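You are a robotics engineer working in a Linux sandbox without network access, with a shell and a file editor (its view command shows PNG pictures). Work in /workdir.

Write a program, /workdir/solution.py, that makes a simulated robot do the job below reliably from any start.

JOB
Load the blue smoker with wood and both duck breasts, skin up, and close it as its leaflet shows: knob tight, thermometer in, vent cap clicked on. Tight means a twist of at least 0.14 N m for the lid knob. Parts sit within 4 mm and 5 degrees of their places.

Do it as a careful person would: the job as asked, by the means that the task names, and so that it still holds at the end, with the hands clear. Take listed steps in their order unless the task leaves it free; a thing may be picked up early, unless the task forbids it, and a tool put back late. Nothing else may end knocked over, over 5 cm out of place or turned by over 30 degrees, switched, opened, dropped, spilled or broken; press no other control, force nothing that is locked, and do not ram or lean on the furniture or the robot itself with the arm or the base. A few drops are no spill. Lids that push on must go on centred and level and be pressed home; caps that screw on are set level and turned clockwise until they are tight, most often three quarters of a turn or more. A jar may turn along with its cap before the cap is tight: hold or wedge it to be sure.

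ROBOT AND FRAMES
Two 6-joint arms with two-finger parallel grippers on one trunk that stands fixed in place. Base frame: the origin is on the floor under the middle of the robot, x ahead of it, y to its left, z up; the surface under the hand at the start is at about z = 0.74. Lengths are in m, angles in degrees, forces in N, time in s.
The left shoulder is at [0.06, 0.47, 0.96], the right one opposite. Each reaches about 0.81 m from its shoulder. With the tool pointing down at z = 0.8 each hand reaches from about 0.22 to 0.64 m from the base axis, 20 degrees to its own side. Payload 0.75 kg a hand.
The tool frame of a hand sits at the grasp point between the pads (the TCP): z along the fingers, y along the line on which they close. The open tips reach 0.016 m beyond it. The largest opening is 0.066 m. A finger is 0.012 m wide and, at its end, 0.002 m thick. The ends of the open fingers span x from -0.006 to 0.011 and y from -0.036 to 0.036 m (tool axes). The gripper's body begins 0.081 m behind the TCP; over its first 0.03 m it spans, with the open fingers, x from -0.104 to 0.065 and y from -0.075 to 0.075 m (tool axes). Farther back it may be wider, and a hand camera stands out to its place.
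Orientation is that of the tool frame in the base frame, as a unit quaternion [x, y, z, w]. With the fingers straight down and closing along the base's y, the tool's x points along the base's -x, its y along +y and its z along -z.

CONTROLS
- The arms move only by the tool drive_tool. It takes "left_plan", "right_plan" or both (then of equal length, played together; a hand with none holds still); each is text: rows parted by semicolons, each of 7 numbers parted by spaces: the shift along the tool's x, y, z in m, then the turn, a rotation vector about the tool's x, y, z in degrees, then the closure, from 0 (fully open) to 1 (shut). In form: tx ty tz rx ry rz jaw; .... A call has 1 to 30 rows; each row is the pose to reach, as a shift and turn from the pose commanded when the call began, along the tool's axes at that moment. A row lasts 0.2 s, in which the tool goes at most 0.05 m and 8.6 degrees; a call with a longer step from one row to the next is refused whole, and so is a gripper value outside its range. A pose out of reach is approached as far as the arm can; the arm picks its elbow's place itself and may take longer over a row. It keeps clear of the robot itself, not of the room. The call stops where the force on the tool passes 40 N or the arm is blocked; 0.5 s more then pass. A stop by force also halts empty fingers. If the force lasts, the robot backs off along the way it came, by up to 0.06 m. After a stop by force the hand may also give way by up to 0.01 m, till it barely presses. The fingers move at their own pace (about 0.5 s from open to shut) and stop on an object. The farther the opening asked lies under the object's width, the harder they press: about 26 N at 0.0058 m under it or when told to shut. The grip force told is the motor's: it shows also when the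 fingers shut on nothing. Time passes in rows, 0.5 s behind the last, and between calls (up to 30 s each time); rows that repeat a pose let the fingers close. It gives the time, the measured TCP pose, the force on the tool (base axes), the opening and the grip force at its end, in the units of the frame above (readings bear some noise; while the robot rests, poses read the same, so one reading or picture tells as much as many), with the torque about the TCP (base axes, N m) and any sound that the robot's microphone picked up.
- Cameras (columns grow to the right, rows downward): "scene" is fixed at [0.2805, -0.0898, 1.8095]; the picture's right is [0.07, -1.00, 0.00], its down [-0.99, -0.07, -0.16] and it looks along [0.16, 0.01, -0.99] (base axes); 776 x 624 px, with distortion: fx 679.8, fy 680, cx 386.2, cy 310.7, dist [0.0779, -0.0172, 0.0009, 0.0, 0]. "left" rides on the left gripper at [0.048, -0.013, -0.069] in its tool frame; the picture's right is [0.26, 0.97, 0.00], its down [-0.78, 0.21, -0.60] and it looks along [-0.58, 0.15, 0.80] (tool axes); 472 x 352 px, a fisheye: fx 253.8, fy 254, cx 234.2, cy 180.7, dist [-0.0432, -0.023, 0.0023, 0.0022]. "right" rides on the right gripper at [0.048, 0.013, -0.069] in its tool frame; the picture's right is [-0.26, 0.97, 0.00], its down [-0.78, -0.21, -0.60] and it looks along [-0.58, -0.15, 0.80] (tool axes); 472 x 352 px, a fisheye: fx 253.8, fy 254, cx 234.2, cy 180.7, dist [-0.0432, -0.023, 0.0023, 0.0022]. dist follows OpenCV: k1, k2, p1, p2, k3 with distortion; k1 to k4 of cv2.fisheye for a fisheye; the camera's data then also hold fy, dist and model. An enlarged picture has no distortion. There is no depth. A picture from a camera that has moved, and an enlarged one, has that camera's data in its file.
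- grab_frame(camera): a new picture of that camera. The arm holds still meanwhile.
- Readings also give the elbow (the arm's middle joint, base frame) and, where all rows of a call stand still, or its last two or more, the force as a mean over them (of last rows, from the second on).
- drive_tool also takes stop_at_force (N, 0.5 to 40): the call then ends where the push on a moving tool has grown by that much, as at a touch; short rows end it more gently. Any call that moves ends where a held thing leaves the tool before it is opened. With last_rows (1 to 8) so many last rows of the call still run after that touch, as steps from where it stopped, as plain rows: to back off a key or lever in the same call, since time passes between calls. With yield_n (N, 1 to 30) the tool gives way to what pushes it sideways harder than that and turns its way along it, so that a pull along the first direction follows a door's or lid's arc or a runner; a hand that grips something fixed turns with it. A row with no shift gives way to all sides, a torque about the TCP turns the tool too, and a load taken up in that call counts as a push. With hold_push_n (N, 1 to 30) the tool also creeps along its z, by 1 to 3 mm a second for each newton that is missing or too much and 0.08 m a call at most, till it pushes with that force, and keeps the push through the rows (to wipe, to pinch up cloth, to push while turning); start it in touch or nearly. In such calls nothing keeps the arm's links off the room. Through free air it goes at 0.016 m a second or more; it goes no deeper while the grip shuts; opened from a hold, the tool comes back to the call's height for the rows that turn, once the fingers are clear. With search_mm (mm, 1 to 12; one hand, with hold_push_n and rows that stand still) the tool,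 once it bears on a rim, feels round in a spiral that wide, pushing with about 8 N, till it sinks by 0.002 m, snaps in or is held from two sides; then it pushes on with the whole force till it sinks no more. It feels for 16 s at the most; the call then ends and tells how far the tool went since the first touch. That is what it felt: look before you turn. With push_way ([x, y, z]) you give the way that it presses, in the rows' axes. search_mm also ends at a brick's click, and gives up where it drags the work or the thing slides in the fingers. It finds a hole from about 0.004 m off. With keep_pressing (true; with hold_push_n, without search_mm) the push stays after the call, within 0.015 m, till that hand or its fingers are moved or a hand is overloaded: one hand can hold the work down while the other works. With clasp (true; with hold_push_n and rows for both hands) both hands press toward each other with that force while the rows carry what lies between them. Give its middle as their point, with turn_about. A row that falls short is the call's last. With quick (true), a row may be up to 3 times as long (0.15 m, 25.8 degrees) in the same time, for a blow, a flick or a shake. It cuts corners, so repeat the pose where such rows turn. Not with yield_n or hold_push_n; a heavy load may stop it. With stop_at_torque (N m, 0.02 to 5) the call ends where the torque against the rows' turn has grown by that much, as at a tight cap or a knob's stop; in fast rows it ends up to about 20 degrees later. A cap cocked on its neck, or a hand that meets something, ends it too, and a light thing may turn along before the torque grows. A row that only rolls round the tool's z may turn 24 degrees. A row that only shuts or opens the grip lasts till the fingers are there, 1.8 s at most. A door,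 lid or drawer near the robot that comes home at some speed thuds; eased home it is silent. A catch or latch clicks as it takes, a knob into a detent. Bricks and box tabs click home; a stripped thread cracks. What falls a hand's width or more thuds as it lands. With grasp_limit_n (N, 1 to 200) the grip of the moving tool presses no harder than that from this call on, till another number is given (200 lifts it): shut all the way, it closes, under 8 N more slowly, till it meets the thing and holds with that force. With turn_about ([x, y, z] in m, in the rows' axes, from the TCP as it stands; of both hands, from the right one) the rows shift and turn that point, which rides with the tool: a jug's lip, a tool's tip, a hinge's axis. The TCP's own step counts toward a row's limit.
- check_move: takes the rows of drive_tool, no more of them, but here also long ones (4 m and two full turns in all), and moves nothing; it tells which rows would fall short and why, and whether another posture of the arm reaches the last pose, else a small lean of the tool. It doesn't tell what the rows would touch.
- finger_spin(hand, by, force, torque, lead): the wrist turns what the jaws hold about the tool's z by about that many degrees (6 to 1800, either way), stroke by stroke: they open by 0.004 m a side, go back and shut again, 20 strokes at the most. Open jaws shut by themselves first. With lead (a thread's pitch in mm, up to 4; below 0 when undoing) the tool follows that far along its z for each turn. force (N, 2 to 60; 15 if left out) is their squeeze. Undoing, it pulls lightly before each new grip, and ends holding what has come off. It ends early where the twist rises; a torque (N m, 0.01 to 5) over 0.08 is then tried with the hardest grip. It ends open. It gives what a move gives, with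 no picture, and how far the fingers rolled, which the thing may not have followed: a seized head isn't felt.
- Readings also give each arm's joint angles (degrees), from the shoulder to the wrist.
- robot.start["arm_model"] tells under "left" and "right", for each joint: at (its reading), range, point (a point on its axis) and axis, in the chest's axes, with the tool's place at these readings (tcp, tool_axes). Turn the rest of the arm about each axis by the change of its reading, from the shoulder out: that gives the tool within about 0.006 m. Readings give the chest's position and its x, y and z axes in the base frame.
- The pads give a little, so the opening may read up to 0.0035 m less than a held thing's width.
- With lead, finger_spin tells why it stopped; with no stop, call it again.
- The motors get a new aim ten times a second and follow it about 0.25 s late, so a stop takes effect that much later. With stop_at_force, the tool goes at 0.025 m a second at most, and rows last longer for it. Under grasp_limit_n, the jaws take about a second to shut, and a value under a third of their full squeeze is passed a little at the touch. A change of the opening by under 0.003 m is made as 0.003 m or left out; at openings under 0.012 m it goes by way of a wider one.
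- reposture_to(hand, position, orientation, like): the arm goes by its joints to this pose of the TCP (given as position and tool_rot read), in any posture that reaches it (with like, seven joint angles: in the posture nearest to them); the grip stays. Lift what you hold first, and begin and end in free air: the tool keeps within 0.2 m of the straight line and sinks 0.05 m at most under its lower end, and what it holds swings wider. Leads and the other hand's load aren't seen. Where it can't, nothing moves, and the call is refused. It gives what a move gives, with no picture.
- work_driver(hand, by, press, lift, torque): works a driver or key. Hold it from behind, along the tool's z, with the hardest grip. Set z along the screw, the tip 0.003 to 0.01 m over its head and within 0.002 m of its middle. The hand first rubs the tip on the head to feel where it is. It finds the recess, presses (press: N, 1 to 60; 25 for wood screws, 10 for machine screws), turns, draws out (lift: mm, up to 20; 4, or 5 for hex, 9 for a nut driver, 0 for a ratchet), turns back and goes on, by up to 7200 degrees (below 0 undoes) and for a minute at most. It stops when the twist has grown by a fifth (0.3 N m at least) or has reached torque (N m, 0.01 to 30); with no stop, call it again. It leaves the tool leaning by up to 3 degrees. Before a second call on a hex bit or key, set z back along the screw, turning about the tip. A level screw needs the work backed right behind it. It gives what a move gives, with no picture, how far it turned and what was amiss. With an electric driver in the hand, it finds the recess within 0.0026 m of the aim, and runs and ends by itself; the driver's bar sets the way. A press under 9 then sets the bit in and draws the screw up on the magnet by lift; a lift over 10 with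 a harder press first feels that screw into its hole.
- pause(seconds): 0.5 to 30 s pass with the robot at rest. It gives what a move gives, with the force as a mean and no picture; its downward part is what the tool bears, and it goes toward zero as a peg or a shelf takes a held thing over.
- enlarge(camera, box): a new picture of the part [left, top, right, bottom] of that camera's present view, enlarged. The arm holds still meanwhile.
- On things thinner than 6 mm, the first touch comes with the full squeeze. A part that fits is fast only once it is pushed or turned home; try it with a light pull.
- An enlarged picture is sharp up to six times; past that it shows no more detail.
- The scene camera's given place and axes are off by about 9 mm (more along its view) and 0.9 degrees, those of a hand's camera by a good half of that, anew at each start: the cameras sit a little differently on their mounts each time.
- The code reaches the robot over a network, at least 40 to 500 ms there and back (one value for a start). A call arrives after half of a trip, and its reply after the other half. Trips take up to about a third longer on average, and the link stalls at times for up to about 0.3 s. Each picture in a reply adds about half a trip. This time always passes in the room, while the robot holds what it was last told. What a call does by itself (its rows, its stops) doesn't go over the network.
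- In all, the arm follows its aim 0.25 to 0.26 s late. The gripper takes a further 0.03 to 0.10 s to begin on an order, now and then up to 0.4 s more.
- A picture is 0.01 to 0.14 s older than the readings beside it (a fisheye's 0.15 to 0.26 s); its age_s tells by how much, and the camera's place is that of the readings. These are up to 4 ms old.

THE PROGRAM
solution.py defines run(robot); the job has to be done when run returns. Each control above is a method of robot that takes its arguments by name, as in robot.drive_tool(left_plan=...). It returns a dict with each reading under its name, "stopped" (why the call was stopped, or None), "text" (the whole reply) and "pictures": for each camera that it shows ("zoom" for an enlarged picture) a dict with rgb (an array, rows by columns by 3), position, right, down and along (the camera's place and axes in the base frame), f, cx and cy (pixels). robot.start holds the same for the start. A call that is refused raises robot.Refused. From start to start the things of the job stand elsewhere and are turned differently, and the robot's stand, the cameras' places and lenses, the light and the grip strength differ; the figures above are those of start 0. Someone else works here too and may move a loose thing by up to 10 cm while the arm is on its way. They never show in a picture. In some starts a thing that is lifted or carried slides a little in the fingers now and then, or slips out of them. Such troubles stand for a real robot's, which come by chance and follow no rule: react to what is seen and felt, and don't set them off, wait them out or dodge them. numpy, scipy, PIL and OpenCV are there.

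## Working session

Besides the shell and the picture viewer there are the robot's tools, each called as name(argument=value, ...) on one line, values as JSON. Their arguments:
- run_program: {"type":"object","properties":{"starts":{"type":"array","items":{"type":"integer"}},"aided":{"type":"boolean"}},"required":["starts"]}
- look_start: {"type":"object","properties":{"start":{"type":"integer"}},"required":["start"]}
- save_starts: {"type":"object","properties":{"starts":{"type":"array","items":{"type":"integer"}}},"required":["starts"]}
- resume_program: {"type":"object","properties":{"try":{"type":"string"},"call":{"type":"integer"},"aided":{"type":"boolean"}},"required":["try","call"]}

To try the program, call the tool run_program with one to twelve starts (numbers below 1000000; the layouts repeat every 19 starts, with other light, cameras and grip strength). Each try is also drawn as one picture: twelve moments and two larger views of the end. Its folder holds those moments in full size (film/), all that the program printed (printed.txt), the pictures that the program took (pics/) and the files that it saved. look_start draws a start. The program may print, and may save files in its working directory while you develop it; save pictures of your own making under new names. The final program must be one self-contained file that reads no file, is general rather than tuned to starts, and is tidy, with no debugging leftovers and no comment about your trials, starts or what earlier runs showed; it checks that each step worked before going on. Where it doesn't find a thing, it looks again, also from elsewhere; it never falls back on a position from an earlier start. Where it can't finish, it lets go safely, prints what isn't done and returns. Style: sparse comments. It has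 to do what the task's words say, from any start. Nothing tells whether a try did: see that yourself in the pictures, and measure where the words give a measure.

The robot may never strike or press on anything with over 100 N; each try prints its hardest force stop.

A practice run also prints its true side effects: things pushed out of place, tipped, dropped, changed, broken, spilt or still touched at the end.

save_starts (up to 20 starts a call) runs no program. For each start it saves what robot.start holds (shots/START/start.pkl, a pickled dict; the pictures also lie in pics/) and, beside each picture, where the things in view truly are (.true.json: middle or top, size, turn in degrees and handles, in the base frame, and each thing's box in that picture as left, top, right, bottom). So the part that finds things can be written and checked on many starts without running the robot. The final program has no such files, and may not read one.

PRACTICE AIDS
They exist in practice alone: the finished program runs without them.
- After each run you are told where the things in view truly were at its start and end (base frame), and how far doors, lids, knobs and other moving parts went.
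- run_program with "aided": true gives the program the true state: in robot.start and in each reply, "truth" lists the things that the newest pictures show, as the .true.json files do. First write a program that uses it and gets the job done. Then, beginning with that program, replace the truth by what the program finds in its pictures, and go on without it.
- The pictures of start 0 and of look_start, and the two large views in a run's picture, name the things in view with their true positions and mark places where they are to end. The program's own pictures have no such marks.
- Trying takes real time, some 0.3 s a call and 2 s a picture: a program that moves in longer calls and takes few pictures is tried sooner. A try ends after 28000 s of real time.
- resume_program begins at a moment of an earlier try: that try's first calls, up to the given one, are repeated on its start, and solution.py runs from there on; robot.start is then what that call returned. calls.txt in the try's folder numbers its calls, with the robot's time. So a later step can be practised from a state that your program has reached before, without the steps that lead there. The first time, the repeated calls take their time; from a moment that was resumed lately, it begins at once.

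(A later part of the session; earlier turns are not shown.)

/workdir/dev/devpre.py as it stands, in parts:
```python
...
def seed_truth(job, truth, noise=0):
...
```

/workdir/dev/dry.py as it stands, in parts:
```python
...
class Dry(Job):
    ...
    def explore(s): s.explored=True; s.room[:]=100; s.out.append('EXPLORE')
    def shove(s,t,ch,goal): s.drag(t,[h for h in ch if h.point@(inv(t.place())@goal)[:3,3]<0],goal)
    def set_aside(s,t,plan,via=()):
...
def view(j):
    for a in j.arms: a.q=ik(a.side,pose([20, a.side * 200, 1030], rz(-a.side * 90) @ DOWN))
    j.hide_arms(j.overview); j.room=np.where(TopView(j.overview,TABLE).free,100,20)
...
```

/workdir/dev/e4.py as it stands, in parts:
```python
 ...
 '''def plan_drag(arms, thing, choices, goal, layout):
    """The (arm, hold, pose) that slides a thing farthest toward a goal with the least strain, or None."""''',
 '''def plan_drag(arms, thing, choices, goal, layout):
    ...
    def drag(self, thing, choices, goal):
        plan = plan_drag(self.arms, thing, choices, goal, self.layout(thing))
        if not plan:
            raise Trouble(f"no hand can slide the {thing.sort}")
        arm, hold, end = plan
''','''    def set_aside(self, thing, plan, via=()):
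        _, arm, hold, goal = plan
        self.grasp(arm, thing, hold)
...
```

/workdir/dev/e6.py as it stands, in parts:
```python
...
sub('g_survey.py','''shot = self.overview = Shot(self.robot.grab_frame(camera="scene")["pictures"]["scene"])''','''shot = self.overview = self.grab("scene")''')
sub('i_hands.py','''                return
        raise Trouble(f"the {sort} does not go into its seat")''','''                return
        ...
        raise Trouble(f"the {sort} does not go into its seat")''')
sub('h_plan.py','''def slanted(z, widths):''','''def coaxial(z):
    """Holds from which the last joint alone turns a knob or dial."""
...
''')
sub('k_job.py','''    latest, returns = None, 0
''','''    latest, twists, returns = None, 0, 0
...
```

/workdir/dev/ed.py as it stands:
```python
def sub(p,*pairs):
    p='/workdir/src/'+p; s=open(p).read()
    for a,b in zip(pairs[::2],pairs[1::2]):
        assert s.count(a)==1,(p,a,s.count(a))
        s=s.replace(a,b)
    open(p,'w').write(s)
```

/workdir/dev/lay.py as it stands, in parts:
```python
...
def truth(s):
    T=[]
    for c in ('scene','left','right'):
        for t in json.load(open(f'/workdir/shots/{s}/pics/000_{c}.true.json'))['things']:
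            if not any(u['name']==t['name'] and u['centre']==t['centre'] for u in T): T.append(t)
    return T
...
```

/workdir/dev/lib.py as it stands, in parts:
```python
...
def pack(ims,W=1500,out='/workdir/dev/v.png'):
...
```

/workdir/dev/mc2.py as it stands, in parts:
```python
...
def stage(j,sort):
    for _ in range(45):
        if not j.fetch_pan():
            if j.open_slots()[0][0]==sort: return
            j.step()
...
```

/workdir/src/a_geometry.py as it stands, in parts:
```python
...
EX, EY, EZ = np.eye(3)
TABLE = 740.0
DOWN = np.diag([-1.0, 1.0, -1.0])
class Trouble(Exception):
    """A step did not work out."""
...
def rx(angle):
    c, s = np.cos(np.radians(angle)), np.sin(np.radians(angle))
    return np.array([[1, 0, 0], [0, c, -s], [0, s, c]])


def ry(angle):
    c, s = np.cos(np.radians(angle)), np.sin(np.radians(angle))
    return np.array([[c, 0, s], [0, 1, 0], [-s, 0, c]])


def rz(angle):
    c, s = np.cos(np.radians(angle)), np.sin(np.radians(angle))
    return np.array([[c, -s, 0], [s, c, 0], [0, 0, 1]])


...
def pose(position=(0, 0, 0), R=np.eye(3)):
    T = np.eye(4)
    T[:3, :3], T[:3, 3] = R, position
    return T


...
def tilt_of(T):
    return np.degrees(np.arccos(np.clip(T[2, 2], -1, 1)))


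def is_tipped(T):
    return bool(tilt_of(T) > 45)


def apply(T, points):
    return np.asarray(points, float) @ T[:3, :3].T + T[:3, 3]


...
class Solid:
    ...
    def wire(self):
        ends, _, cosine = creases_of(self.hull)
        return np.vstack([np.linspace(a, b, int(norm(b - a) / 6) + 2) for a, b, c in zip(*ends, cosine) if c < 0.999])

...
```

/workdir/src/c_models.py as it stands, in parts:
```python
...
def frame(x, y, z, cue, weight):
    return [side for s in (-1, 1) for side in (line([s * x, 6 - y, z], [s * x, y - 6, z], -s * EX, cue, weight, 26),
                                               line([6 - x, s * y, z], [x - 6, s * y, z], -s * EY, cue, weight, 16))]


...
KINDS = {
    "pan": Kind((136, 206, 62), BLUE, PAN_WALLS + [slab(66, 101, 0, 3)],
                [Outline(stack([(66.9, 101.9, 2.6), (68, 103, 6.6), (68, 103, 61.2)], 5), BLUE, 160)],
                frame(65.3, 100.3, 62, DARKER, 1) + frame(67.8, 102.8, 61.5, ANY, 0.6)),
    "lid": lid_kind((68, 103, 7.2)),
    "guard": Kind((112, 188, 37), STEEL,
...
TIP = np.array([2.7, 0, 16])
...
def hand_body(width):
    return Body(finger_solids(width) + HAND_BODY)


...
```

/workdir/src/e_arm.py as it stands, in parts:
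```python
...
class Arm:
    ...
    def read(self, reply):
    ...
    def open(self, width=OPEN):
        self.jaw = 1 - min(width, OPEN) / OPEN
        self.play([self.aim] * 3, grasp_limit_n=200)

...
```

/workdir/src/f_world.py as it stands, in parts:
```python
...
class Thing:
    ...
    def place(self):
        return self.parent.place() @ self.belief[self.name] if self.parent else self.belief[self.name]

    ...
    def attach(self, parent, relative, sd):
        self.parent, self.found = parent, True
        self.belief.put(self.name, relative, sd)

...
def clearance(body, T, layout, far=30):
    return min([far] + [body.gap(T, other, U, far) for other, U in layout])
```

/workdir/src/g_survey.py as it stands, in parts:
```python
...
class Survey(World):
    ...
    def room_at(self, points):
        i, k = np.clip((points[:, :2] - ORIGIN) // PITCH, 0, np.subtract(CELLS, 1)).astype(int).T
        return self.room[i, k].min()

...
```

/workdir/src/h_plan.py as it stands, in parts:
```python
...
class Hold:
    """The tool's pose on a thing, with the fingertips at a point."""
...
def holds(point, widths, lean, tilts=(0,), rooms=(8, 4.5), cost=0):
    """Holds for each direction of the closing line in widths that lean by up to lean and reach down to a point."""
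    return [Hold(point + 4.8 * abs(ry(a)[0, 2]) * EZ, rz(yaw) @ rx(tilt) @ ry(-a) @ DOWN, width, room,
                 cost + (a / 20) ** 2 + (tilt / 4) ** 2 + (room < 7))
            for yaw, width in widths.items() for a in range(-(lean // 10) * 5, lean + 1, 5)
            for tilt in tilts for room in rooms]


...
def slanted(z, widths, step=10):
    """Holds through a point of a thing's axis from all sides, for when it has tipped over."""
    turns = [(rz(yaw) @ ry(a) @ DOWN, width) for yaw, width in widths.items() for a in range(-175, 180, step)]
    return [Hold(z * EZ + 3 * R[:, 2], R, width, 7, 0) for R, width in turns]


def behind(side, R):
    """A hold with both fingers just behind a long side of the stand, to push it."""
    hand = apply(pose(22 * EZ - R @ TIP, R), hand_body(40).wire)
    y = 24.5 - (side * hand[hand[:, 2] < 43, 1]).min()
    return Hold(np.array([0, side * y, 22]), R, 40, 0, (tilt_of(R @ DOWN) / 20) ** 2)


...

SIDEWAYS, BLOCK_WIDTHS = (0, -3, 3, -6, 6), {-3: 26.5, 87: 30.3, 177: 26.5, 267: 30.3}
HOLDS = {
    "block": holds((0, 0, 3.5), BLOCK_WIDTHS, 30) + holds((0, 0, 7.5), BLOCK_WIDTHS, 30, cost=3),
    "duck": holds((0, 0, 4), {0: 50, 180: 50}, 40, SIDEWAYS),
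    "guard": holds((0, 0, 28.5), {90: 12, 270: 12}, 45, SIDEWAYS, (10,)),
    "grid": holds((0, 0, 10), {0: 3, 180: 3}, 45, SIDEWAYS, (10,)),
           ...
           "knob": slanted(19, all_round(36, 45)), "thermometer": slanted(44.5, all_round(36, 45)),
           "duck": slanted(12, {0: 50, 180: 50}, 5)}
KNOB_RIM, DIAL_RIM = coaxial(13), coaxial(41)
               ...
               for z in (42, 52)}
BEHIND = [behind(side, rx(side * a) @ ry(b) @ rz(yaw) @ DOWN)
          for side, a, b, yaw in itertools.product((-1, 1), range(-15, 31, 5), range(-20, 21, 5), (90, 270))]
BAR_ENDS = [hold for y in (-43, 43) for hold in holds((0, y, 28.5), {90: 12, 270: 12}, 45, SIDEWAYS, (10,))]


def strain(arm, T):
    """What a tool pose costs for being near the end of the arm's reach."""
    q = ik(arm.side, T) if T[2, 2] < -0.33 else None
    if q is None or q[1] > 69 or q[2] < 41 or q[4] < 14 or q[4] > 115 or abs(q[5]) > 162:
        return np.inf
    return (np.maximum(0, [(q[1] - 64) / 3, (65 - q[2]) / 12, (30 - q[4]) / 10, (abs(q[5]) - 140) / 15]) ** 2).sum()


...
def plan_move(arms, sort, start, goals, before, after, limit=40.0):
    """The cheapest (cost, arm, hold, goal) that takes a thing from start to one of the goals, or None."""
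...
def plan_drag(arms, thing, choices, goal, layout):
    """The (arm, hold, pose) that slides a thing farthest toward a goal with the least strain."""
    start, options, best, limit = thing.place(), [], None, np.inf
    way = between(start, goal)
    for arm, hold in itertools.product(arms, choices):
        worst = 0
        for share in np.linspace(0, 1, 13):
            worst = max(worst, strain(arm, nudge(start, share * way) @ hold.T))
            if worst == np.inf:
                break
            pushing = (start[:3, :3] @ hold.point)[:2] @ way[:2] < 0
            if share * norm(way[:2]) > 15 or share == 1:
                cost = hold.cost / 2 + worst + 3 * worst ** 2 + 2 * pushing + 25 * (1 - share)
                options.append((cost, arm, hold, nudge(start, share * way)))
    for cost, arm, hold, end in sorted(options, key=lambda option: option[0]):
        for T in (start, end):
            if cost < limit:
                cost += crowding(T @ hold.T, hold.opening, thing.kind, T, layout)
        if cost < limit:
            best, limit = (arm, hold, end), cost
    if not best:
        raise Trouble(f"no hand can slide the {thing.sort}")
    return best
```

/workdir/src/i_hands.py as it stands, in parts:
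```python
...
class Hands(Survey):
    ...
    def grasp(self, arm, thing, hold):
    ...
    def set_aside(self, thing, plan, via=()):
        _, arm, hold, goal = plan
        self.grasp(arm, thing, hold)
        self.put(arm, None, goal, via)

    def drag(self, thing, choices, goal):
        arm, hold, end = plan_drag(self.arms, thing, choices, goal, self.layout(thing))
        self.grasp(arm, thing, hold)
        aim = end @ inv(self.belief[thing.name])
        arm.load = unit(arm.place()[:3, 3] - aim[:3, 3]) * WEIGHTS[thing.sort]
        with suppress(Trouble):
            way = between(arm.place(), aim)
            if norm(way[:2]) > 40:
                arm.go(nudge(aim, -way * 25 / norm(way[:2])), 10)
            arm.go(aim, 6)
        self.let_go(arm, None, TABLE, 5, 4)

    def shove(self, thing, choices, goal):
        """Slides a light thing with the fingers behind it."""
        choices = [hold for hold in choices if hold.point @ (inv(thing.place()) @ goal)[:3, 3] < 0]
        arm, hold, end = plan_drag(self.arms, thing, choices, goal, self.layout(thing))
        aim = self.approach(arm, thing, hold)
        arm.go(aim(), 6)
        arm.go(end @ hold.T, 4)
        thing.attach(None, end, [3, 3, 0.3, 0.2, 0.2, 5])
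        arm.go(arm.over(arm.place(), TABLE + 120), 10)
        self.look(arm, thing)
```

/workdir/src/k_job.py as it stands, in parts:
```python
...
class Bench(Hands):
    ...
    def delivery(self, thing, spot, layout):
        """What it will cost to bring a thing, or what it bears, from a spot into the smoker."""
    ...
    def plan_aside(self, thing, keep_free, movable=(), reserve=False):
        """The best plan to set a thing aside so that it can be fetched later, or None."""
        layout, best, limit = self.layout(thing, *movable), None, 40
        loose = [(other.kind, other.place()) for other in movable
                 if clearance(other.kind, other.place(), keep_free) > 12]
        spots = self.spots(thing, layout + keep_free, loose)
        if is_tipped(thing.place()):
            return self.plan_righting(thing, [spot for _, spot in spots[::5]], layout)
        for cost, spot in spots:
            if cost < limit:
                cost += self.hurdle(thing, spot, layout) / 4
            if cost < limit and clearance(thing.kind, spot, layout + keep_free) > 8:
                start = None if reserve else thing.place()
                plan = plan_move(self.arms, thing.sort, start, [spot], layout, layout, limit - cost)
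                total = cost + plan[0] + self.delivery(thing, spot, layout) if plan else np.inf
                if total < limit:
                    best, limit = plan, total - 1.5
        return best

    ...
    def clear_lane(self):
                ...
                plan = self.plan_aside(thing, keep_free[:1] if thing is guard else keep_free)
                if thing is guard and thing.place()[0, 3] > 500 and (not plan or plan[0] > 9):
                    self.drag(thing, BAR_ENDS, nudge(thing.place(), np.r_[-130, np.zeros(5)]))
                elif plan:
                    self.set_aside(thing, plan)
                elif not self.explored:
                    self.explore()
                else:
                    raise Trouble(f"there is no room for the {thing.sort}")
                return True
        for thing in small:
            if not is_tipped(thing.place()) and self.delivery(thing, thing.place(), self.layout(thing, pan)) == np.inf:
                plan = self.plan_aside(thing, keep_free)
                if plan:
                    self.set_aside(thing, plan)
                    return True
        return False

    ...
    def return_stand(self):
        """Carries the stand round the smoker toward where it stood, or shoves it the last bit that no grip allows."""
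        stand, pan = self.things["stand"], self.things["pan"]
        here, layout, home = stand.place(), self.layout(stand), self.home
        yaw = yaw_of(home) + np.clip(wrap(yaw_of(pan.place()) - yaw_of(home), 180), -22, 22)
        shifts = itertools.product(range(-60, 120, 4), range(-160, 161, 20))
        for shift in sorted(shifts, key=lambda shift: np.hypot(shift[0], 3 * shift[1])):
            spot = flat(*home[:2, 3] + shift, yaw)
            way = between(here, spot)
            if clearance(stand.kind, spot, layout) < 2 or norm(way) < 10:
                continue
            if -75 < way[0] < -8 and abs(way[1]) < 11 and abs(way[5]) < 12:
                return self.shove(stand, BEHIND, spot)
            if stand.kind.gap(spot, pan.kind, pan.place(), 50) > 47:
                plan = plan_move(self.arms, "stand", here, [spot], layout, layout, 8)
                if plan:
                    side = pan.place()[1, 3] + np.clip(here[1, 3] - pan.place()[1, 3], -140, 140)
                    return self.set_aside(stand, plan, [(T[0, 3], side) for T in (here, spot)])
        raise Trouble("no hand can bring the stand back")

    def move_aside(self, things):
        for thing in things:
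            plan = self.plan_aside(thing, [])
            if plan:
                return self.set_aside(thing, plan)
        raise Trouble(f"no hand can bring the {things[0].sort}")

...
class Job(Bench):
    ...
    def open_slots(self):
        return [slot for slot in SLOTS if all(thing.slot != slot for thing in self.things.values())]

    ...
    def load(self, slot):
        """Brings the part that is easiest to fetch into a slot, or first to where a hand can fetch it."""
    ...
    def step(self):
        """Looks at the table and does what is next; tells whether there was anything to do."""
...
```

```bash
cd /workdir/dev; python3 - <<'E'
import pickle,cv2,numpy as np
from lib import *
b=pickle.load(open('bad0.pkl','rb'))+pickle.load(open('bad10.pkl','rb'))
pack([cv2.resize(i[:,:600],None,fx=.6,fy=.6,interpolation=cv2.INTER_AREA) for i in b])
E
cat ed.py; cat devpre.py main_a.py; grep -h FAIL mc1.txt mc2.txt o1.txt o2.txt 2>/dev/null | head -20
```

```text
def sub(p,*pairs):
    p='/workdir/src/'+p; s=open(p).read()
    for a,b in zip(pairs[::2],pairs[1::2]):
        assert s.count(a)==1,(p,a,s.count(a))
        s=s.replace(a,b)
    open(p,'w').write(s)
import pickle, time, os
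np.set_printoptions(precision=1, suppress=True, linewidth=200)
DBG = []; _N = [0]; _TRUTH = []; _T0 = time.time()
NAMES={'smoker pan':'pan','cherry wood block':'block','drip guard':'guard','wire smoker grid':'grid','cured duck breast':'duck','smoker lid':'lid','lid thermometer':'thermometer','lid knob':'knob','vent cap':'cap','thermometer stand':'stand','narrow meat board':'board'}
_CALLS = [0]; _JOB = [None]
def trace(*a):
    with open('trace.txt', 'a') as f: print(_CALLS[0], *a, file=f)
def brief(r):
    t = r['text'].split('\n'); i = [k for k, l in enumerate(t) if l.startswith('chest axes')]
    return ' | '.join(l for l in (t[i[0] + 1:] if i else t) if not l.startswith(('truth', 'stops so far')))[:400]
def mark(shot):
    _N[0] += 1; shot.n = _N[0]; return _N[0]
def keep(shot):
    if shot is None: return
    pickle.dump(dict(lens=shot.lens, T=shot.T, free=np.packbits(shot.free), dbg=[(u, w) for s, u, w in DBG if s is shot], truth=list(_TRUTH), state={t.name: (t.sort, t.place(), t.parent and t.parent.name) for t in _JOB[0].things.values()}, arms=[(a.q, a.width, a.place()) for a in _JOB[0].arms]), open('shot%03d.pkl' % shot.n, 'wb')); DBG.clear()
def tpose(t): return flat(t['centre'][0]*1000, t['centre'][1]*1000, t['yaw'], t['foot_top_z'][0]*1000)
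def true_of(thing):
    c = [t for t in _TRUTH if NAMES.get(t['name']) == thing.sort]
    return min(c, key=lambda t: norm(np.array(t['centre'][:2]) * 1000 - thing.place()[:2, 3])) if c else None
def audit(world, thing, other):
    mid = lambda t: apply(t.place(), [0, 0, t.kind.size[2] / 2])
    a = true_of(thing); b = true_of(other) if isinstance(other, Thing) else None
    if not a: return
    e = mid(thing) - np.array(a['centre']) * 1000; dy = yaw_of(thing.place()) - a['yaw']; rel = ''
    if b:
        e = e - (mid(other) - np.array(b['centre']) * 1000); dy -= yaw_of(other.place()) - b['yaw']
        rel = 'true rel %s yaw %.1f' % (rz(-b['yaw']) @ (np.array(a['centre']) - b['centre']) * 1000 + [0, 0, (other.kind.size[2] - thing.kind.size[2]) / 2], wrap(a['yaw'] - b['yaw']))
    trace('  AUDIT', thing.name, 'vs', other.name if b else 'world', 'err', e, 'yaw %.1f' % wrap(dy, 180), 'tilt est %.1f true' % tilt_of(thing.place()), a['tilt'], rel)
class Spy:
    def __init__(s, robot): s.robot = robot; s.start = robot.start; s.Refused = robot.Refused; _TRUTH[:] = robot.start.get('truth', [])
    def __getattr__(s, name):
        def call(**k):
            r = getattr(s.robot, name)(**k); _CALLS[0] += 1
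            if 'truth' in r and r.get('pictures'): _TRUTH[:] = r['truth']
            return r
        return call
def seed_truth(job, truth, noise=0):
    count = {}
    for t in truth:
        sort = NAMES.get(t['name'])
        if not sort: continue
        count[sort] = count.get(sort, 0) + 1
        name = f'{sort} {count[sort]}' if sort in ('block', 'duck') else sort
        th = job.things[name]; th.attach(None, tpose(t), [1.5, 1.5, .3, .1, .1, 1.5])
    if not job.things['board'].found:
        a, b = (job.things[f'duck {k}'].place() for k in (1, 2)); m = (a + b)[:3, 3] / 2; d = (a - b)[:2, 3] * np.sign(b[1, 3] - a[1, 3])
        th = job.things['board']; th.attach(None, flat(m[0], m[1], np.degrees(np.arctan2(d[1], d[0]))), [1.5, 1.5, .3, .1, .1, 1.5])
    for n in ('cap', 'thermometer'):
        th = job.things[n]; th.rest(job.things['stand'], th.place()[2, 3] - TABLE, .7, 1)
def save_state(job, tag):
    d = dict(calls=_CALLS[0], belief=job.belief.__dict__, things=[(t.name, {k: v for k, v in t.__dict__.items() if k not in ('belief', 'kind', 'parent', 'origin', 'sighting')}, t.parent and t.parent.name) for t in job.things.values()],
             arms=[{k: (v and v.name if k == 'held' else v) for k, v in a.__dict__.items() if k not in ('robot', 'belief', 'reply', 'hold')} for a in job.arms],
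             job={k: v for k, v in job.__dict__.items() if isinstance(v, (np.ndarray, float, int, str)) and k != 'tones'}, lens=job.overview.lens)
    pickle.dump(d, open('state%03d.pkl' % _CALLS[0], 'wb')); trace('STATE', tag)
def load_state(cls, robot, run, call):
    import glob
    d = pickle.load(open(glob.glob('/workdir/runs/%s*/state%03d.pkl' % (run, call))[0], 'rb'))
    robot.start = dict(robot.start, pictures={'scene': d['lens']}); job = cls(robot); job.belief.__dict__.update(d['belief']); job.__dict__.update(d['job']); _CALLS[0] = d['calls']
    for n, v, _ in d['things']: job.things[n].__dict__.update(v)
    every = job.things | {a.name: a for a in job.arms}
    for n, _, p in d['things']: job.things[n].parent = every.get(p)
    if job.things['pan'].parent: job.things['lid'].kind = CLOSED
    for a, v in zip(job.arms, d['arms']): a.__dict__.update(v); a.held = every.get(a.held); a.reply = robot.start
    return job

def run(robot):
    robot=Spy(robot)
    j=_JOB[0]=load_state(Job,robot,*RESUME) if RESUME else Job(robot)
    do_job(j); trace('END real',round(time.time()-_T0),'cpu',round(time.process_time()))
FAIL 6 grid 0 no hand can bring the grid ['**grid>(617,-93)**']
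FAIL 6 grid 4 no hand can bring the grid ['**grid>(612,-92)**']
FAIL 6 duck 1 no hand can bring the duck ['du:l(0, 8)116/63', '**duck 2>(333,180)**']
FAIL 6 duck 5 no hand can bring the duck ['du:l(0, 8)116/63', '**duck 2>(335,199)**']
FAIL 6 duck 7 no hand can bring the duck ['du:l(0, 8)116/63', '**duck 2>(337,207)**']
FAIL 7 duck 2 no hand can bring the duck ['**duck 2>(325,128)**', 'du:l(10, 8)111/60']
FAIL 9 grid 2 no hand can bring the grid ['**grid>(618,-58)**']
FAIL 13 grid 1 no hand can bring the grid ['**grid>(613,-90)**']
FAIL 13 duck 1 no hand can bring the duck ['du:l(5, 8)106/66', '**duck 1>(450,319)**']
FAIL 13 duck 7 no hand can bring the duck ['du:l(5, 8)106/66', '**duck 1>(451,338)**']
FAIL 14 grid 1 no hand can bring the grid ['**grid>(619,-73)**']
FAIL 14 knob 3 no hand can bring the knob ['**knob>(231,-104)**']
FAIL 16 grid 2 no hand can bring the grid ['**grid>(614,-60)**']
FAIL 16 duck 2 no hand can bring the duck ['**duck 1>(309,281)**', 'du:l(0, 8)102/66']
FAIL 17 duck 9 no hand can bring the duck ['du:r(15, 8)61/102', '**duck 1>(443,205)**']
FAIL 18 duck 2 no hand can bring the duck ['**duck 2>(499,-20)**', 'du:l(35, 4.5)102/51']
```

View /workdir/dev/v.png

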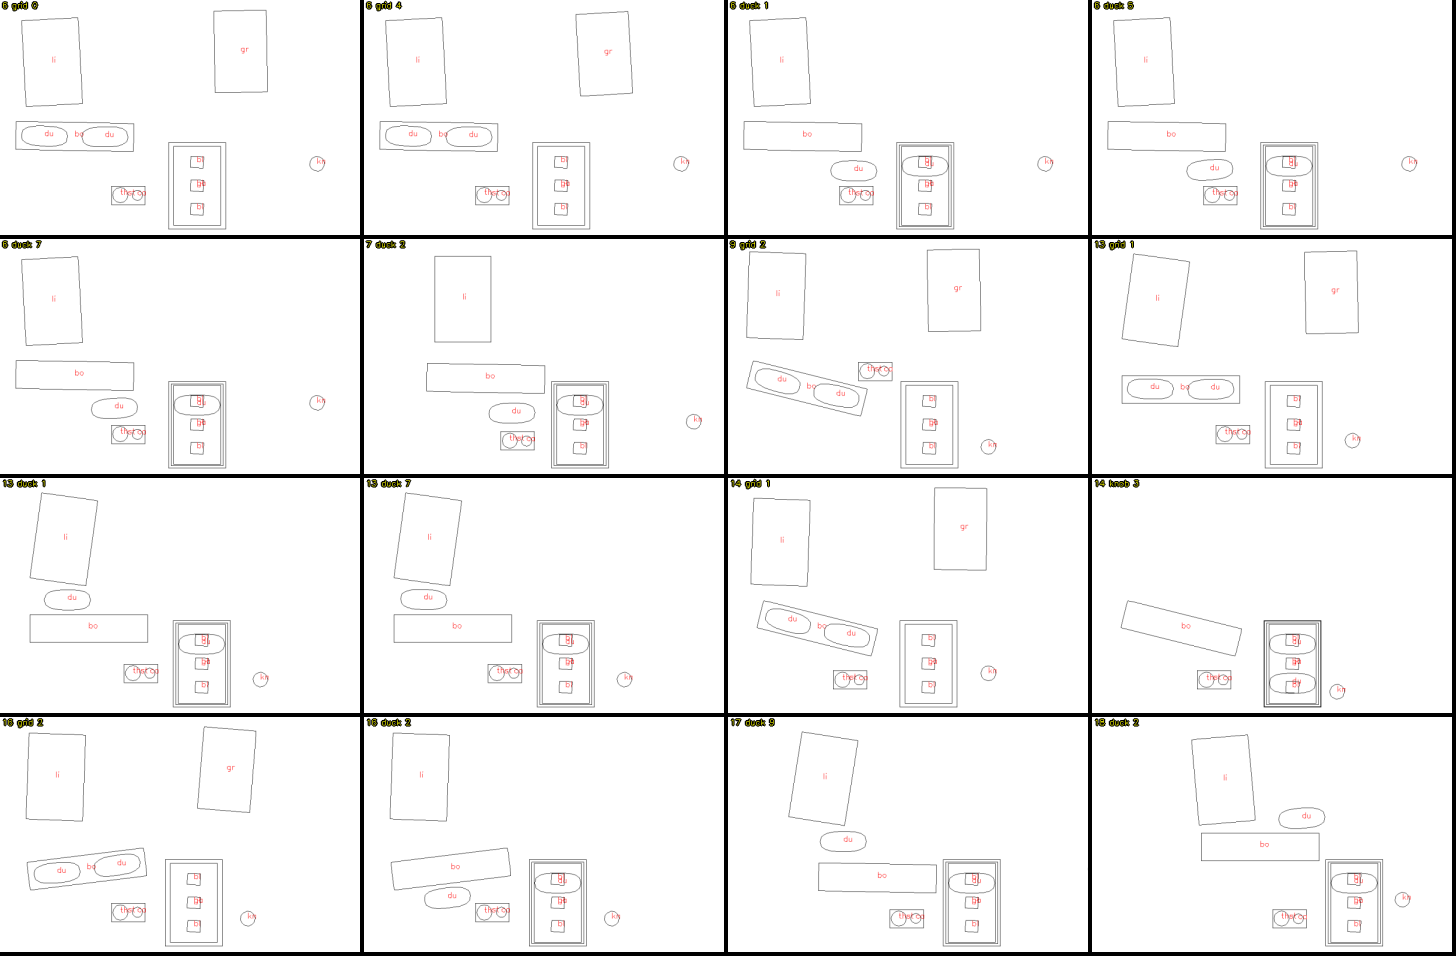

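```bash
cd /workdir/dev; cat cw.py; cat rep.sh tr.sh fin.py; ls ../runs | tr '\n' ' '; df -h /workdir | tail -1
```

```text
from lib import *
for d in sorted(glob.glob('/workdir/runs/03[0-9]*')+glob.glob('/workdir/runs/029*')):
    L=open(d+'/trace.txt').read().split('\n'); shot=0
    for l in L:
        m=re.search(r'#(\d+)',l)
        if m: shot=int(m.group(1))
        m=re.search(r'!!! the (\w+) (is not where|stands otherwise)',l)
        if not m: continue
        sort=m.group(1)
        def tr(n):
            try: return pickle.load(open(d+'/shot%03d.pkl'%n,'rb'))['truth']
            except Exception: return []
        A=[];k=shot-3
        while k>0 and not [t for t in A if NAMES.get(t['name'])=='lid']: A=tr(k); k-=1
        B=[];k=shot+1
        while k<shot+9 and not [t for t in B if NAMES.get(t['name'])=='lid']: B=tr(k); k+=1
        for t in B:
            if NAMES.get(t['name'])!=sort: continue
            c=[a for a in A if a['name']==t['name']]
            if not c: continue
            a=min(c,key=lambda a:norm(np.subtract(a['centre'],t['centre']))); dd=(np.subtract(t['centre'],a['centre'])*1000)
            if norm(dd)>8:
                lay=[(PLATFORM,np.eye(4),'plat')]+[(KINDS[NAMES[o['name']]],tpose(o),NAMES[o['name']]) for o in B if o is not t and o['name'] in NAMES and o['foot_top_z'][0]<.745]
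                g=min((KINDS[sort].gap(tpose(t),k,T,80),n) for k,T,n in lay)
                print(d[-12:],l.split()[0],sort,'to',np.array(t['centre'][:2])*1000,'by',dd[:2].round(),round(norm(dd)),'yaw',round(wrap(t['yaw']-a['yaw'])),'gap',round(g[0]),g[1])
#!/bin/bash
# rep.sh RUNDIRPREFIX : short report
for d in /workdir/runs/$1*; do echo "== $d"; grep -E "GRASP|REST|INSPECT|!!!|END|STROKE|twist|stopped" $d/trace.txt | sed -E 's/([0-9]\.[0-9])[0-9]+/\1/g; s/ +/ /g' | cut -c1-${2:-110}; done
#!/bin/bash
# tr.sh RUN from to [regex] [cols]
awk -v a=$2 -v b=$3 '$1>=a && $1<=b' /workdir/runs/$1*/trace.txt | grep -E "${4:-.}" | sed -E 's/([0-9]\.[0-9]{2})[0-9]+/\1/g; s/ +/ /g; s/\[ /[/g' | cut -c1-${5:-170}
# fin.py RUNPREFIX.. : true final places of the parts in aided runs
import re,glob,sys,pickle,numpy as np
from lib import NAMES,wrap,SLOTS
num=lambda s:[float(x) for x in re.findall(r'-?\d+\.?\d*',s)]
for d in sorted(sum((glob.glob(f'/workdir/runs/{p}*') for p in sys.argv[1:]),[])):
    last={};L=open(d+'/trace.txt').read().split('\n')
    for a,b in zip(L,L[1:]):
        if 'INSPECT' in a and 'true rel' in b:
            n=re.match(r'\d+ INSPECT ([a-z]+( \d\b(?!\.))?)',a).group(1); v=num(b.split('true rel')[1]); last[n]=v+[num(b.split(' true ')[1])[0]]
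    o=[]
    for n,v in last.items():
        s=n.split()[0]; sl=min([k for k in SLOTS if k[0]==s],key=lambda k:abs(k[2]-v[1]))
        o.append('%s %.1f/%d%s'%(s[:2],np.linalg.norm([v[0],v[1]-sl[2],v[2]-sl[3]+(4 if s=='knob' else 1.5*(s=='cap'))]),0 if s in('knob','cap') else abs(wrap(v[3],180)),'/t%d'%v[4] if v[4] else ''))
    st=[]
    for f in sorted(glob.glob(d+'/shot*.pkl')):
        if len(st)>0 and f<sorted(glob.glob(d+'/shot*.pkl'))[-25]: continue
        t=[t for t in pickle.load(open(f,'rb'))['truth'] if t['name']=='thermometer stand']
        if t: st.append(t[0])
    s='stand %.0f/%.0f'%(1000*np.linalg.norm(np.subtract(st[0]['centre'],st[-1]['centre'])),wrap(st[0]['yaw']-st[-1]['yaw'])) if len(st)>1 else ''
    print(d.split('/')[-1],' '.join(o),s,'tw',[num(l)[-1] for l in L if ' twist ' in l][-1:])
002_start0 003_start2 004_start4 005_start15 006_start15 006_start3 007_start3 008_start2 008_start4 008_start6 008_start9 009_start3 009_start8 010_start6 011_start6 012_start16 013_start0 014_start3 017_start3 018_start8 019_start3 020_start3 021_start3 022_start3 023_start3 024_start3 025_start3 026_start3 027_start3 028_start0 028_start1 029_start2 029_start4 030_start24 030_start40 031_start22 031_start26 031_start31 031_start36 032_start20 032_start21 032_start28 032_start33 033_start20 033_start25 033_start29 033_start37 034_start27 034_start30 034_start32 034_start38 035_start30 035_start32 035_start34 035_start35 035_start38 036_start100 036_start101 036_start102 036_start103 036_start104 036_start105 036_start32 036_start35 037_start108 037_start110 037_start111 037_start114 038_start110 039_start110 040_start115 040_start116 040_start117 040_start118 040_start119 040_start120 040_start121 040_start122 041_start118 042_start120 042_start17 042_start39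 042_start6 043_start123 043_start124 043_start125 043_start126 /dev/vda        252G   23G   59G  28% /
```

```bash
cd /workdir/dev; cp -r ../src ../src_043_bak; mv ../src_043_bak ./src_043; python3 - <<'E'
from ed import sub
sub('h_plan.py',
'''def behind(side, R):
    """A hold with both fingers just behind a long side of the stand, to push it."""
    hand = apply(pose(22 * EZ - R @ TIP, R), hand_body(40).wire)
    y = 24.5 - (side * hand[hand[:, 2] < 43, 1]).min()
    return Hold(np.array([0, side * y, 22]), R, 40, 0, (tilt_of(R @ DOWN) / 20) ** 2)
''','''def behind(sort, heading):
    """Holds with both fingers just behind a thing, to push it toward a heading in its own frame."""
    (z, width, _), kind, back = PUSHES[sort], KINDS[sort], -rz(heading)[:, 0]
    reach, choices = (kind.wire[kind.wire[:, 2] > z - 4] @ back).max() + 2.5, []
    for a, b, yaw in itertools.product(range(-15, 31, 5), range(-20, 21, 5), (90, 270)):
        R = rz(heading + 90) @ rx(a) @ ry(b) @ rz(yaw) @ DOWN
        hand = apply(pose(z * EZ - R @ TIP, R), hand_body(width).wire)
        point = (reach - (hand[hand[:, 2] < kind.high[2] + 3] @ back).min()) * back + z * EZ
        choices.append(Hold(point, R, width, 0, (tilt_of(R @ DOWN) / 20) ** 2))
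    return choices
''',
'''BEHIND = [behind(side, rx(side * a) @ ry(b) @ rz(yaw) @ DOWN)
          for side, a, b, yaw in itertools.product((-1, 1), range(-15, 31, 5), range(-20, 21, 5), (90, 270))]
''','',
'''BAR_ENDS = [hold for y in (-43, 43) for hold in holds((0, y, 28.5), {90: 12, 270: 12}, 45, SIDEWAYS, (10,))]
''','''BAR_ENDS = [hold for y in (-43, 43) for hold in holds((0, y, 28.5), {90: 12, 270: 12}, 45, SIDEWAYS, (10,))]
# The height and opening of the fingers and the headings for pushing a thing.
PUSHES = {"stand": (22, 40, (90, 270)), "grid": (18, 24, (90, 270)), "duck": (11, 16, (0, 180)),
          "block": (7, 12, range(0, 360, 90)), "knob": (16, 14, range(0, 360, 45))}
''',
'''    "duck": holds((0, 0, 4), {0: 50, 180: 50}, 40, SIDEWAYS),
''','''    "duck": holds((0, 0, 4), DUCK_WIDTHS, 40, SIDEWAYS) + holds((0, 0, 10.2), DUCK_WIDTHS, 40, cost=14),
''',
'''SIDEWAYS, BLOCK_WIDTHS = (0, -3, 3, -6, 6), {-3: 26.5, 87: 30.3, 177: 26.5, 267: 30.3}
''','''SIDEWAYS = 0, -3, 3, -6, 6
BLOCK_WIDTHS, DUCK_WIDTHS = {-3: 26.5, 87: 30.3, 177: 26.5, 267: 30.3}, {0: 50, 180: 50}
''',
'''slanted(12, {0: 50, 180: 50}, 5)''','''slanted(12, DUCK_WIDTHS, 5)''',
'''    """The (arm, hold, pose) that slides a thing farthest toward a goal with the least strain."""''',
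'''    """The (arm, hold, pose) that slides a thing farthest toward a goal with the least strain, or None."""''',
'''    if not best:
        raise Trouble(f"no hand can slide the {thing.sort}")
    return best''','''    return best''')
sub('i_hands.py',
'''        arm, hold, end = plan_drag(self.arms, thing, choices, goal, self.layout(thing))
        self.grasp(arm, thing, hold)
''','''        plan = plan_drag(self.arms, thing, choices, goal, self.layout(thing))
        if not plan:
            raise Trouble(f"no hand can slide the {thing.sort}")
        arm, hold, end = plan
        self.grasp(arm, thing, hold)
''',
'''    def shove(self, thing, choices, goal):
        """Slides a light thing with the fingers behind it."""
        choices = [hold for hold in choices if hold.point @ (inv(thing.place()) @ goal)[:3, 3] < 0]
        arm, hold, end = plan_drag(self.arms, thing, choices, goal, self.layout(thing))
        aim =''','''    def shove(self, thing, arm, hold, end):
        """Slides a light thing with the fingers behind it."""
        aim =''')
sub('k_job.py',
'''                return self.shove(stand, BEHIND, spot)
''','''                plan = plan_drag(self.arms, stand, behind("stand", 90 * np.sign(-here[0, 1])), spot, layout)
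                if plan:
                    return self.shove(stand, *plan)
''',
'''    def move_aside(self, things):
        for thing in things:
            plan = self.plan_aside(thing, [])
            if plan:
                return self.set_aside(thing, plan)
''','''    def plan_shove(self, thing):
        """A plan to push a thing straight along the table to where a hand can fetch it, or None."""
        here, layout = thing.place(), self.layout(thing)
        if thing.sort not in PUSHES or tilt_of(here) > 5 or here[2, 3] > TABLE + 2:
            return None
        for distance, heading in itertools.product((40, 70, 100), PUSHES[thing.sort][2]):
            track = [here @ pose(s * rz(heading)[:, 0]) for s in range(10, distance + 1, 10)]
            if (all(clearance(thing.kind, T, layout) > 3 for T in track)
                    and self.room_at(apply(track[-1], thing.kind.wire)) > 15
                    and self.delivery(thing, track[-1], layout) < 25):
                plan = plan_drag(self.arms, thing, behind(thing.sort, heading), track[-1], layout)
                if plan:
                    return plan
        return None

    def move_aside(self, things):
        """Brings one of some things to where a hand can fetch it."""
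        for thing in things:
            plan = self.plan_aside(thing, [])
            if plan:
                return self.set_aside(thing, plan)
        for thing in things:
            plan = self.plan_shove(thing)
            if plan:
                return self.shove(thing, *plan)
''')
s=open('dry.py').read()
s=s.replace('''    def shove(s,t,ch,goal): s.drag(t,[h for h in ch if h.point@(inv(t.place())@goal)[:3,3]<0],goal)''','''    def shove(s,t,arm,hold,end): s.out.append(f"shove {t.name} {arm.name[0]}{hold.note[:3]}({end[0,3]:.0f},{end[1,3]:.0f})"); t.attach(None,end,[1]*6)''')
open('dry.py','w').write(s)
E
cat > t30.py <<'E'
from mc2 import *
import mc2
cases=[(6,'grid',0),(6,'duck',1),(6,'duck',5),(6,'duck',7),(7,'duck',2),(9,'grid',2),(13,'duck',1),(13,'duck',7),(14,'grid',1),(14,'knob',3),(16,'duck',2),(17,'duck',9),(18,'duck',2)]
def run1(st,sort,k):
    r=R(); r.start=pickle.load(open(f'/workdir/shots/{st}/start.pkl','rb')); j=MC(r); seed_truth(j,truth(st)); j.out=[]
    j.edge=j.things['lid'].place()[1,3]+85; j.py=j.things['pan'].place()[1,3]; view(j); j.when=-1
    for a in j.arms: a.calibrated=True
    stage(j,sort); j.rng=np.random.default_rng(st*100+k); j.n=0; j.when=1+(k%2 if sort=='duck' else 0); j.out=[]; t0=time.time()
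    try:
        for _ in range(12):
            try: j.step()
            except Trouble as e:
                if str(e)!='moved': raise
            if j.open_slots()[0][0]!=sort: break
        else: raise Trouble('loop')
    except Trouble as e: j.out.append('FAIL '+str(e))
    print(st,sort,k,'%.0fs'%(time.time()-t0),j.out,flush=True)
for c in cases[int(sys.argv[1])::2]: run1(*c)
E
(python3 t30.py 0 > o1.txt 2>&1 &); python3 t30.py 1 > o2.txt 2>&1; sleep 20; cat o1.txt o2.txt
```

```text
6 grid 0 0s ['**grid>(617,-93)**', 'shove grid r(95, 36, 0)(577,-94)', 'gr:r(30, 10)47/98']
6 duck 5 21s ['du:l(0, 8)116/63', '**duck 2>(335,199)**', 'shove duck 2 l(0, 0, 0)(332,239)', 'du:l(10, 8)124/90']
7 duck 2 20s ['**duck 2>(325,128)**', 'du:l(10, 8)111/60', 'shove duck 2 l(0, 10, 0)(324,168)', 'du:l(10, 8)116/78']
13 duck 1 14s ['du:l(5, 8)106/66', '**duck 1>(450,319)**', 'shove duck 1 l(0, 0, 0)(450,359)', 'du:l(15, 4.5)110/93']
14 grid 1 1s ['**grid>(619,-73)**', 'shove grid r(95, 36, 0)(579,-73)', 'gr:r(35, 10)46/104']
16 duck 2 1s ['**duck 1>(309,281)**', 'du:l(0, 8)102/66', 'du:l(0, 8)129/81']
18 duck 2 0s ['**duck 2>(499,-20)**', 'du:l(35, 4.5)102/51', 'du:r(25, 4.5)49/130']
6 duck 1 24s ['du:l(0, 8)116/63', '**duck 2>(333,180)**', 'shove duck 2 l(0, 0, 0)(334,220)', 'du:l(20, 4.5)126/101']
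6 duck 7 21s ['du:l(0, 8)116/63', '**duck 2>(337,207)**', 'shove duck 2 l(0, 0, 0)(334,247)', 'du:l(0, 8)119/79']
9 grid 2 1s ['**grid>(618,-58)**', 'FAIL no hand can bring the grid']
13 duck 7 13s ['du:l(5, 8)106/66', '**duck 1>(451,338)**', 'shove duck 1 l(0, 0, 0)(452,378)', 'du:l(10, 4.5)112/88']
14 knob 3 112s ['**knob>(231,-104)**', 'shove knob r(88, 27, 0)(270,-110)', 'kn:r(0, 8)104/65']
17 duck 9 10s ['du:r(15, 8)61/102', '**duck 1>(443,205)**', 'shove duck 1 l(180, 0, 0)(444,165)', 'du:l(15, 8)93/59']
```

```bash
cd /workdir/dev; python3 - <<'E'
from ed import sub
sub('h_plan.py','range(-15, 31, 5), range(-20, 21, 5), (90, 270)):','range(-15, 41, 5), range(-20, 21, 5), (90, 270)):')
sub('k_job.py',
'''        layout, best, limit = self.layout(thing, *movable), None, 40
''','''        layout, best, limit = self.layout(thing, *movable), None, 40
        here = thing.place()
        if not (reserve or is_tipped(here) or plan_move(self.arms, thing.sort, here, [here], layout, layout, 80)):
            return None
''',
'''        if is_tipped(thing.place()):
            return self.plan_righting''','''        if is_tipped(here):
            return self.plan_righting''',
'''                start = None if reserve else thing.place()
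                plan = plan_move(self.arms, thing.sort, start, [spot], layout, layout, limit - cost)
''','''                plan = plan_move(self.arms, thing.sort, None if reserve else here, [spot], layout, layout, limit - cost)
''',
'''                    raise Trouble(f"there is no room for the {thing.sort}")
''','''                    self.loosen([thing])
''',
'''    def plan_shove(self, thing):
        """A plan to push a thing straight along the table to where a hand can fetch it, or None."""
        here, layout = thing.place(), self.layout(thing)
        if thing.sort not in PUSHES or tilt_of(here) > 5 or here[2, 3] > TABLE + 2:
            return None
        for distance, heading in itertools.product((40, 70, 100), PUSHES[thing.sort][2]):
            track = [here @ pose(s * rz(heading)[:, 0]) for s in range(10, distance + 1, 10)]
            if (all(clearance(thing.kind, T, layout) > 3 for T in track)
                    and self.room_at(apply(track[-1], thing.kind.wire)) > 15
                    and self.delivery(thing, track[-1], layout) < 25):
                plan = plan_drag(self.arms, thing, behind(thing.sort, heading), track[-1], layout)
                if plan:
                    return plan
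        return None
''','''    def loosen(self, things):
        """Pushes one of some things straight along the table to where a hand can fetch it."""
        for thing in things:
            here, layout = thing.place(), self.layout(thing)
            if thing.sort not in PUSHES or tilt_of(here) > 5 or here[2, 3] > TABLE + 2:
                continue
            for distance, heading in itertools.product((40, 70, 100), PUSHES[thing.sort][2]):
                track = [here @ pose(s * rz(heading)[:, 0]) for s in range(10, distance + 1, 10)]
                if (all(clearance(thing.kind, T, layout) > 3 for T in track)
                        and self.room_at(apply(track[-1], thing.kind.wire)) > 15
                        and self.delivery(thing, track[-1], layout) < 25):
                    plan = plan_drag(self.arms, thing, behind(thing.sort, heading), track[-1], layout)
                    if plan:
                        return self.shove(thing, *plan)
        raise Trouble(f"no hand can move the {things[0].sort}")
''',
'''        for thing in things:
            plan = self.plan_shove(thing)
            if plan:
                return self.shove(thing, *plan)
        raise Trouble(f"no hand can bring the {things[0].sort}")
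''','''        return self.loosen(things)
''')
E
(python3 t30.py 0 > o1.txt 2>&1 &); python3 t30.py 1 > o2.txt 2>&1; sleep 5; cat o1.txt o2.txt | cut -c1-150
(python3 mc.py 1000 1060 > mc1.txt 2>&1 &); timeout 400 python3 mc.py 1060 1120 > mc2.txt 2>&1; cat mc1.txt mc2.txt | grep -c " ok "; cat mc1.txt mc2.txt | grep -v " ok "
```

```text
6 grid 0 0s ['**grid>(617,-93)**', 'shove grid r(94, 41, 0)(577,-94)', 'gr:r(30, 10)47/98']
6 duck 5 2s ['du:l(0, 8)116/63', '**duck 2>(335,199)**', 'shove duck 2 l(0, 0, 0)(332,239)', 'du:l(10, 8)124/90']
7 duck 2 2s ['**duck 2>(325,128)**', 'du:l(10, 8)111/60', 'shove duck 2 l(0, 10, 0)(324,168)', 'du:l(10, 8)116/78']
13 duck 1 1s ['du:l(5, 8)106/66', '**duck 1>(450,319)**', 'shove duck 1 l(0, 0, 0)(450,359)', 'du:l(15, 4.5)110/93']
14 grid 1 0s ['**grid>(619,-73)**', 'shove grid r(96, 40, 0)(579,-73)', 'gr:r(35, 10)46/104']
16 duck 2 1s ['**duck 1>(309,281)**', 'du:l(0, 8)102/66', 'du:l(0, 8)129/81']
18 duck 2 0s ['**duck 2>(499,-20)**', 'du:l(35, 4.5)102/51', 'du:r(25, 4.5)49/130']
6 duck 1 2s ['du:l(0, 8)116/63', '**duck 2>(333,180)**', 'shove duck 2 l(0, 0, 0)(334,220)', 'du:l(20, 4.5)126/101']
6 duck 7 2s ['du:l(0, 8)116/63', '**duck 2>(337,207)**', 'shove duck 2 l(0, 0, 0)(334,247)', 'du:l(0, 8)119/79']
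9 grid 2 0s ['**grid>(618,-58)**', 'shove grid r(96, 40, 0)(578,-59)', 'gr:r(45, 10)47/110']
13 duck 7 1s ['du:l(5, 8)106/66', '**duck 1>(451,338)**', 'shove duck 1 l(0, 0, 0)(452,378)', 'du:l(10, 4.5)112/88']
14 knob 3 10s ['**knob>(231,-104)**', 'shove knob r(88, 27, 0)(270,-110)', 'kn:r(0, 8)104/65']
17 duck 9 1s ['du:r(15, 8)61/102', '**duck 1>(443,205)**', 'shove duck 1 l(180, 0, 0)(444,165)', 'du:l(15, 8)93/59']
41
1063 37 13s left ['put the stand back'] 22 **stand>(315,-139)** stand>r(180,0,8)(260,10,-90)c0 guard>r(-90,20,10)(305,-410,0)c1 drag pan r(90,35,8)(582,-144) drag pan r(180,0,7)(345,-144) drag pan r(0,0,7)(298,-144) bl:r(0,8)114/98 bl:r(0,8)102/107 bl:r(5,8)60/117 gu:r(0,10)142/107 gr:r(0,10)65/106 du:r(20,8)61/113 du:l(25,8)98/56 li:l(30,10)67/57 kn:r(0,8)127/104 ca:r(0,8)79/114 th:r(0,8)66/90 stand>l(0,0,8)(335,21,-100)c1 shove stand l(90,5,0)(315,21) shove stand l(-90,0,0)(303,21) stand>l(0,0,8)(335,21,-100)c0 shove stand l(90,5,0)(315,21)
1066 40 29s !!! no hand can bring the stand back 19 stand>l(0,30,8)(335,130,-90)c3 block 1>l(87,0,8)(260,115,99)c0 block 3>r(-3,0,8)(350,-275,34)c0 guard>r(90,25,10)(305,-185,-90)c3 drag pan l(92,45,8)(587,-27) drag pan r(180,25,7)(346,-27) drag pan r(0,15,7)(298,-27) bl:r(0,8)120/68 bl:l(5,8)105/64 bl:r(15,8)120/80 gu:r(0,10)114/78 gr:r(0,10)73/77 du:l(10,8)86/63 du:l(0,8)102/66 li:l(15,10)62/58 kn:r(0,8)131/75 **stand>(245,149)** ca:l(0,8)110/68 th:l(10,8)127/52
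```

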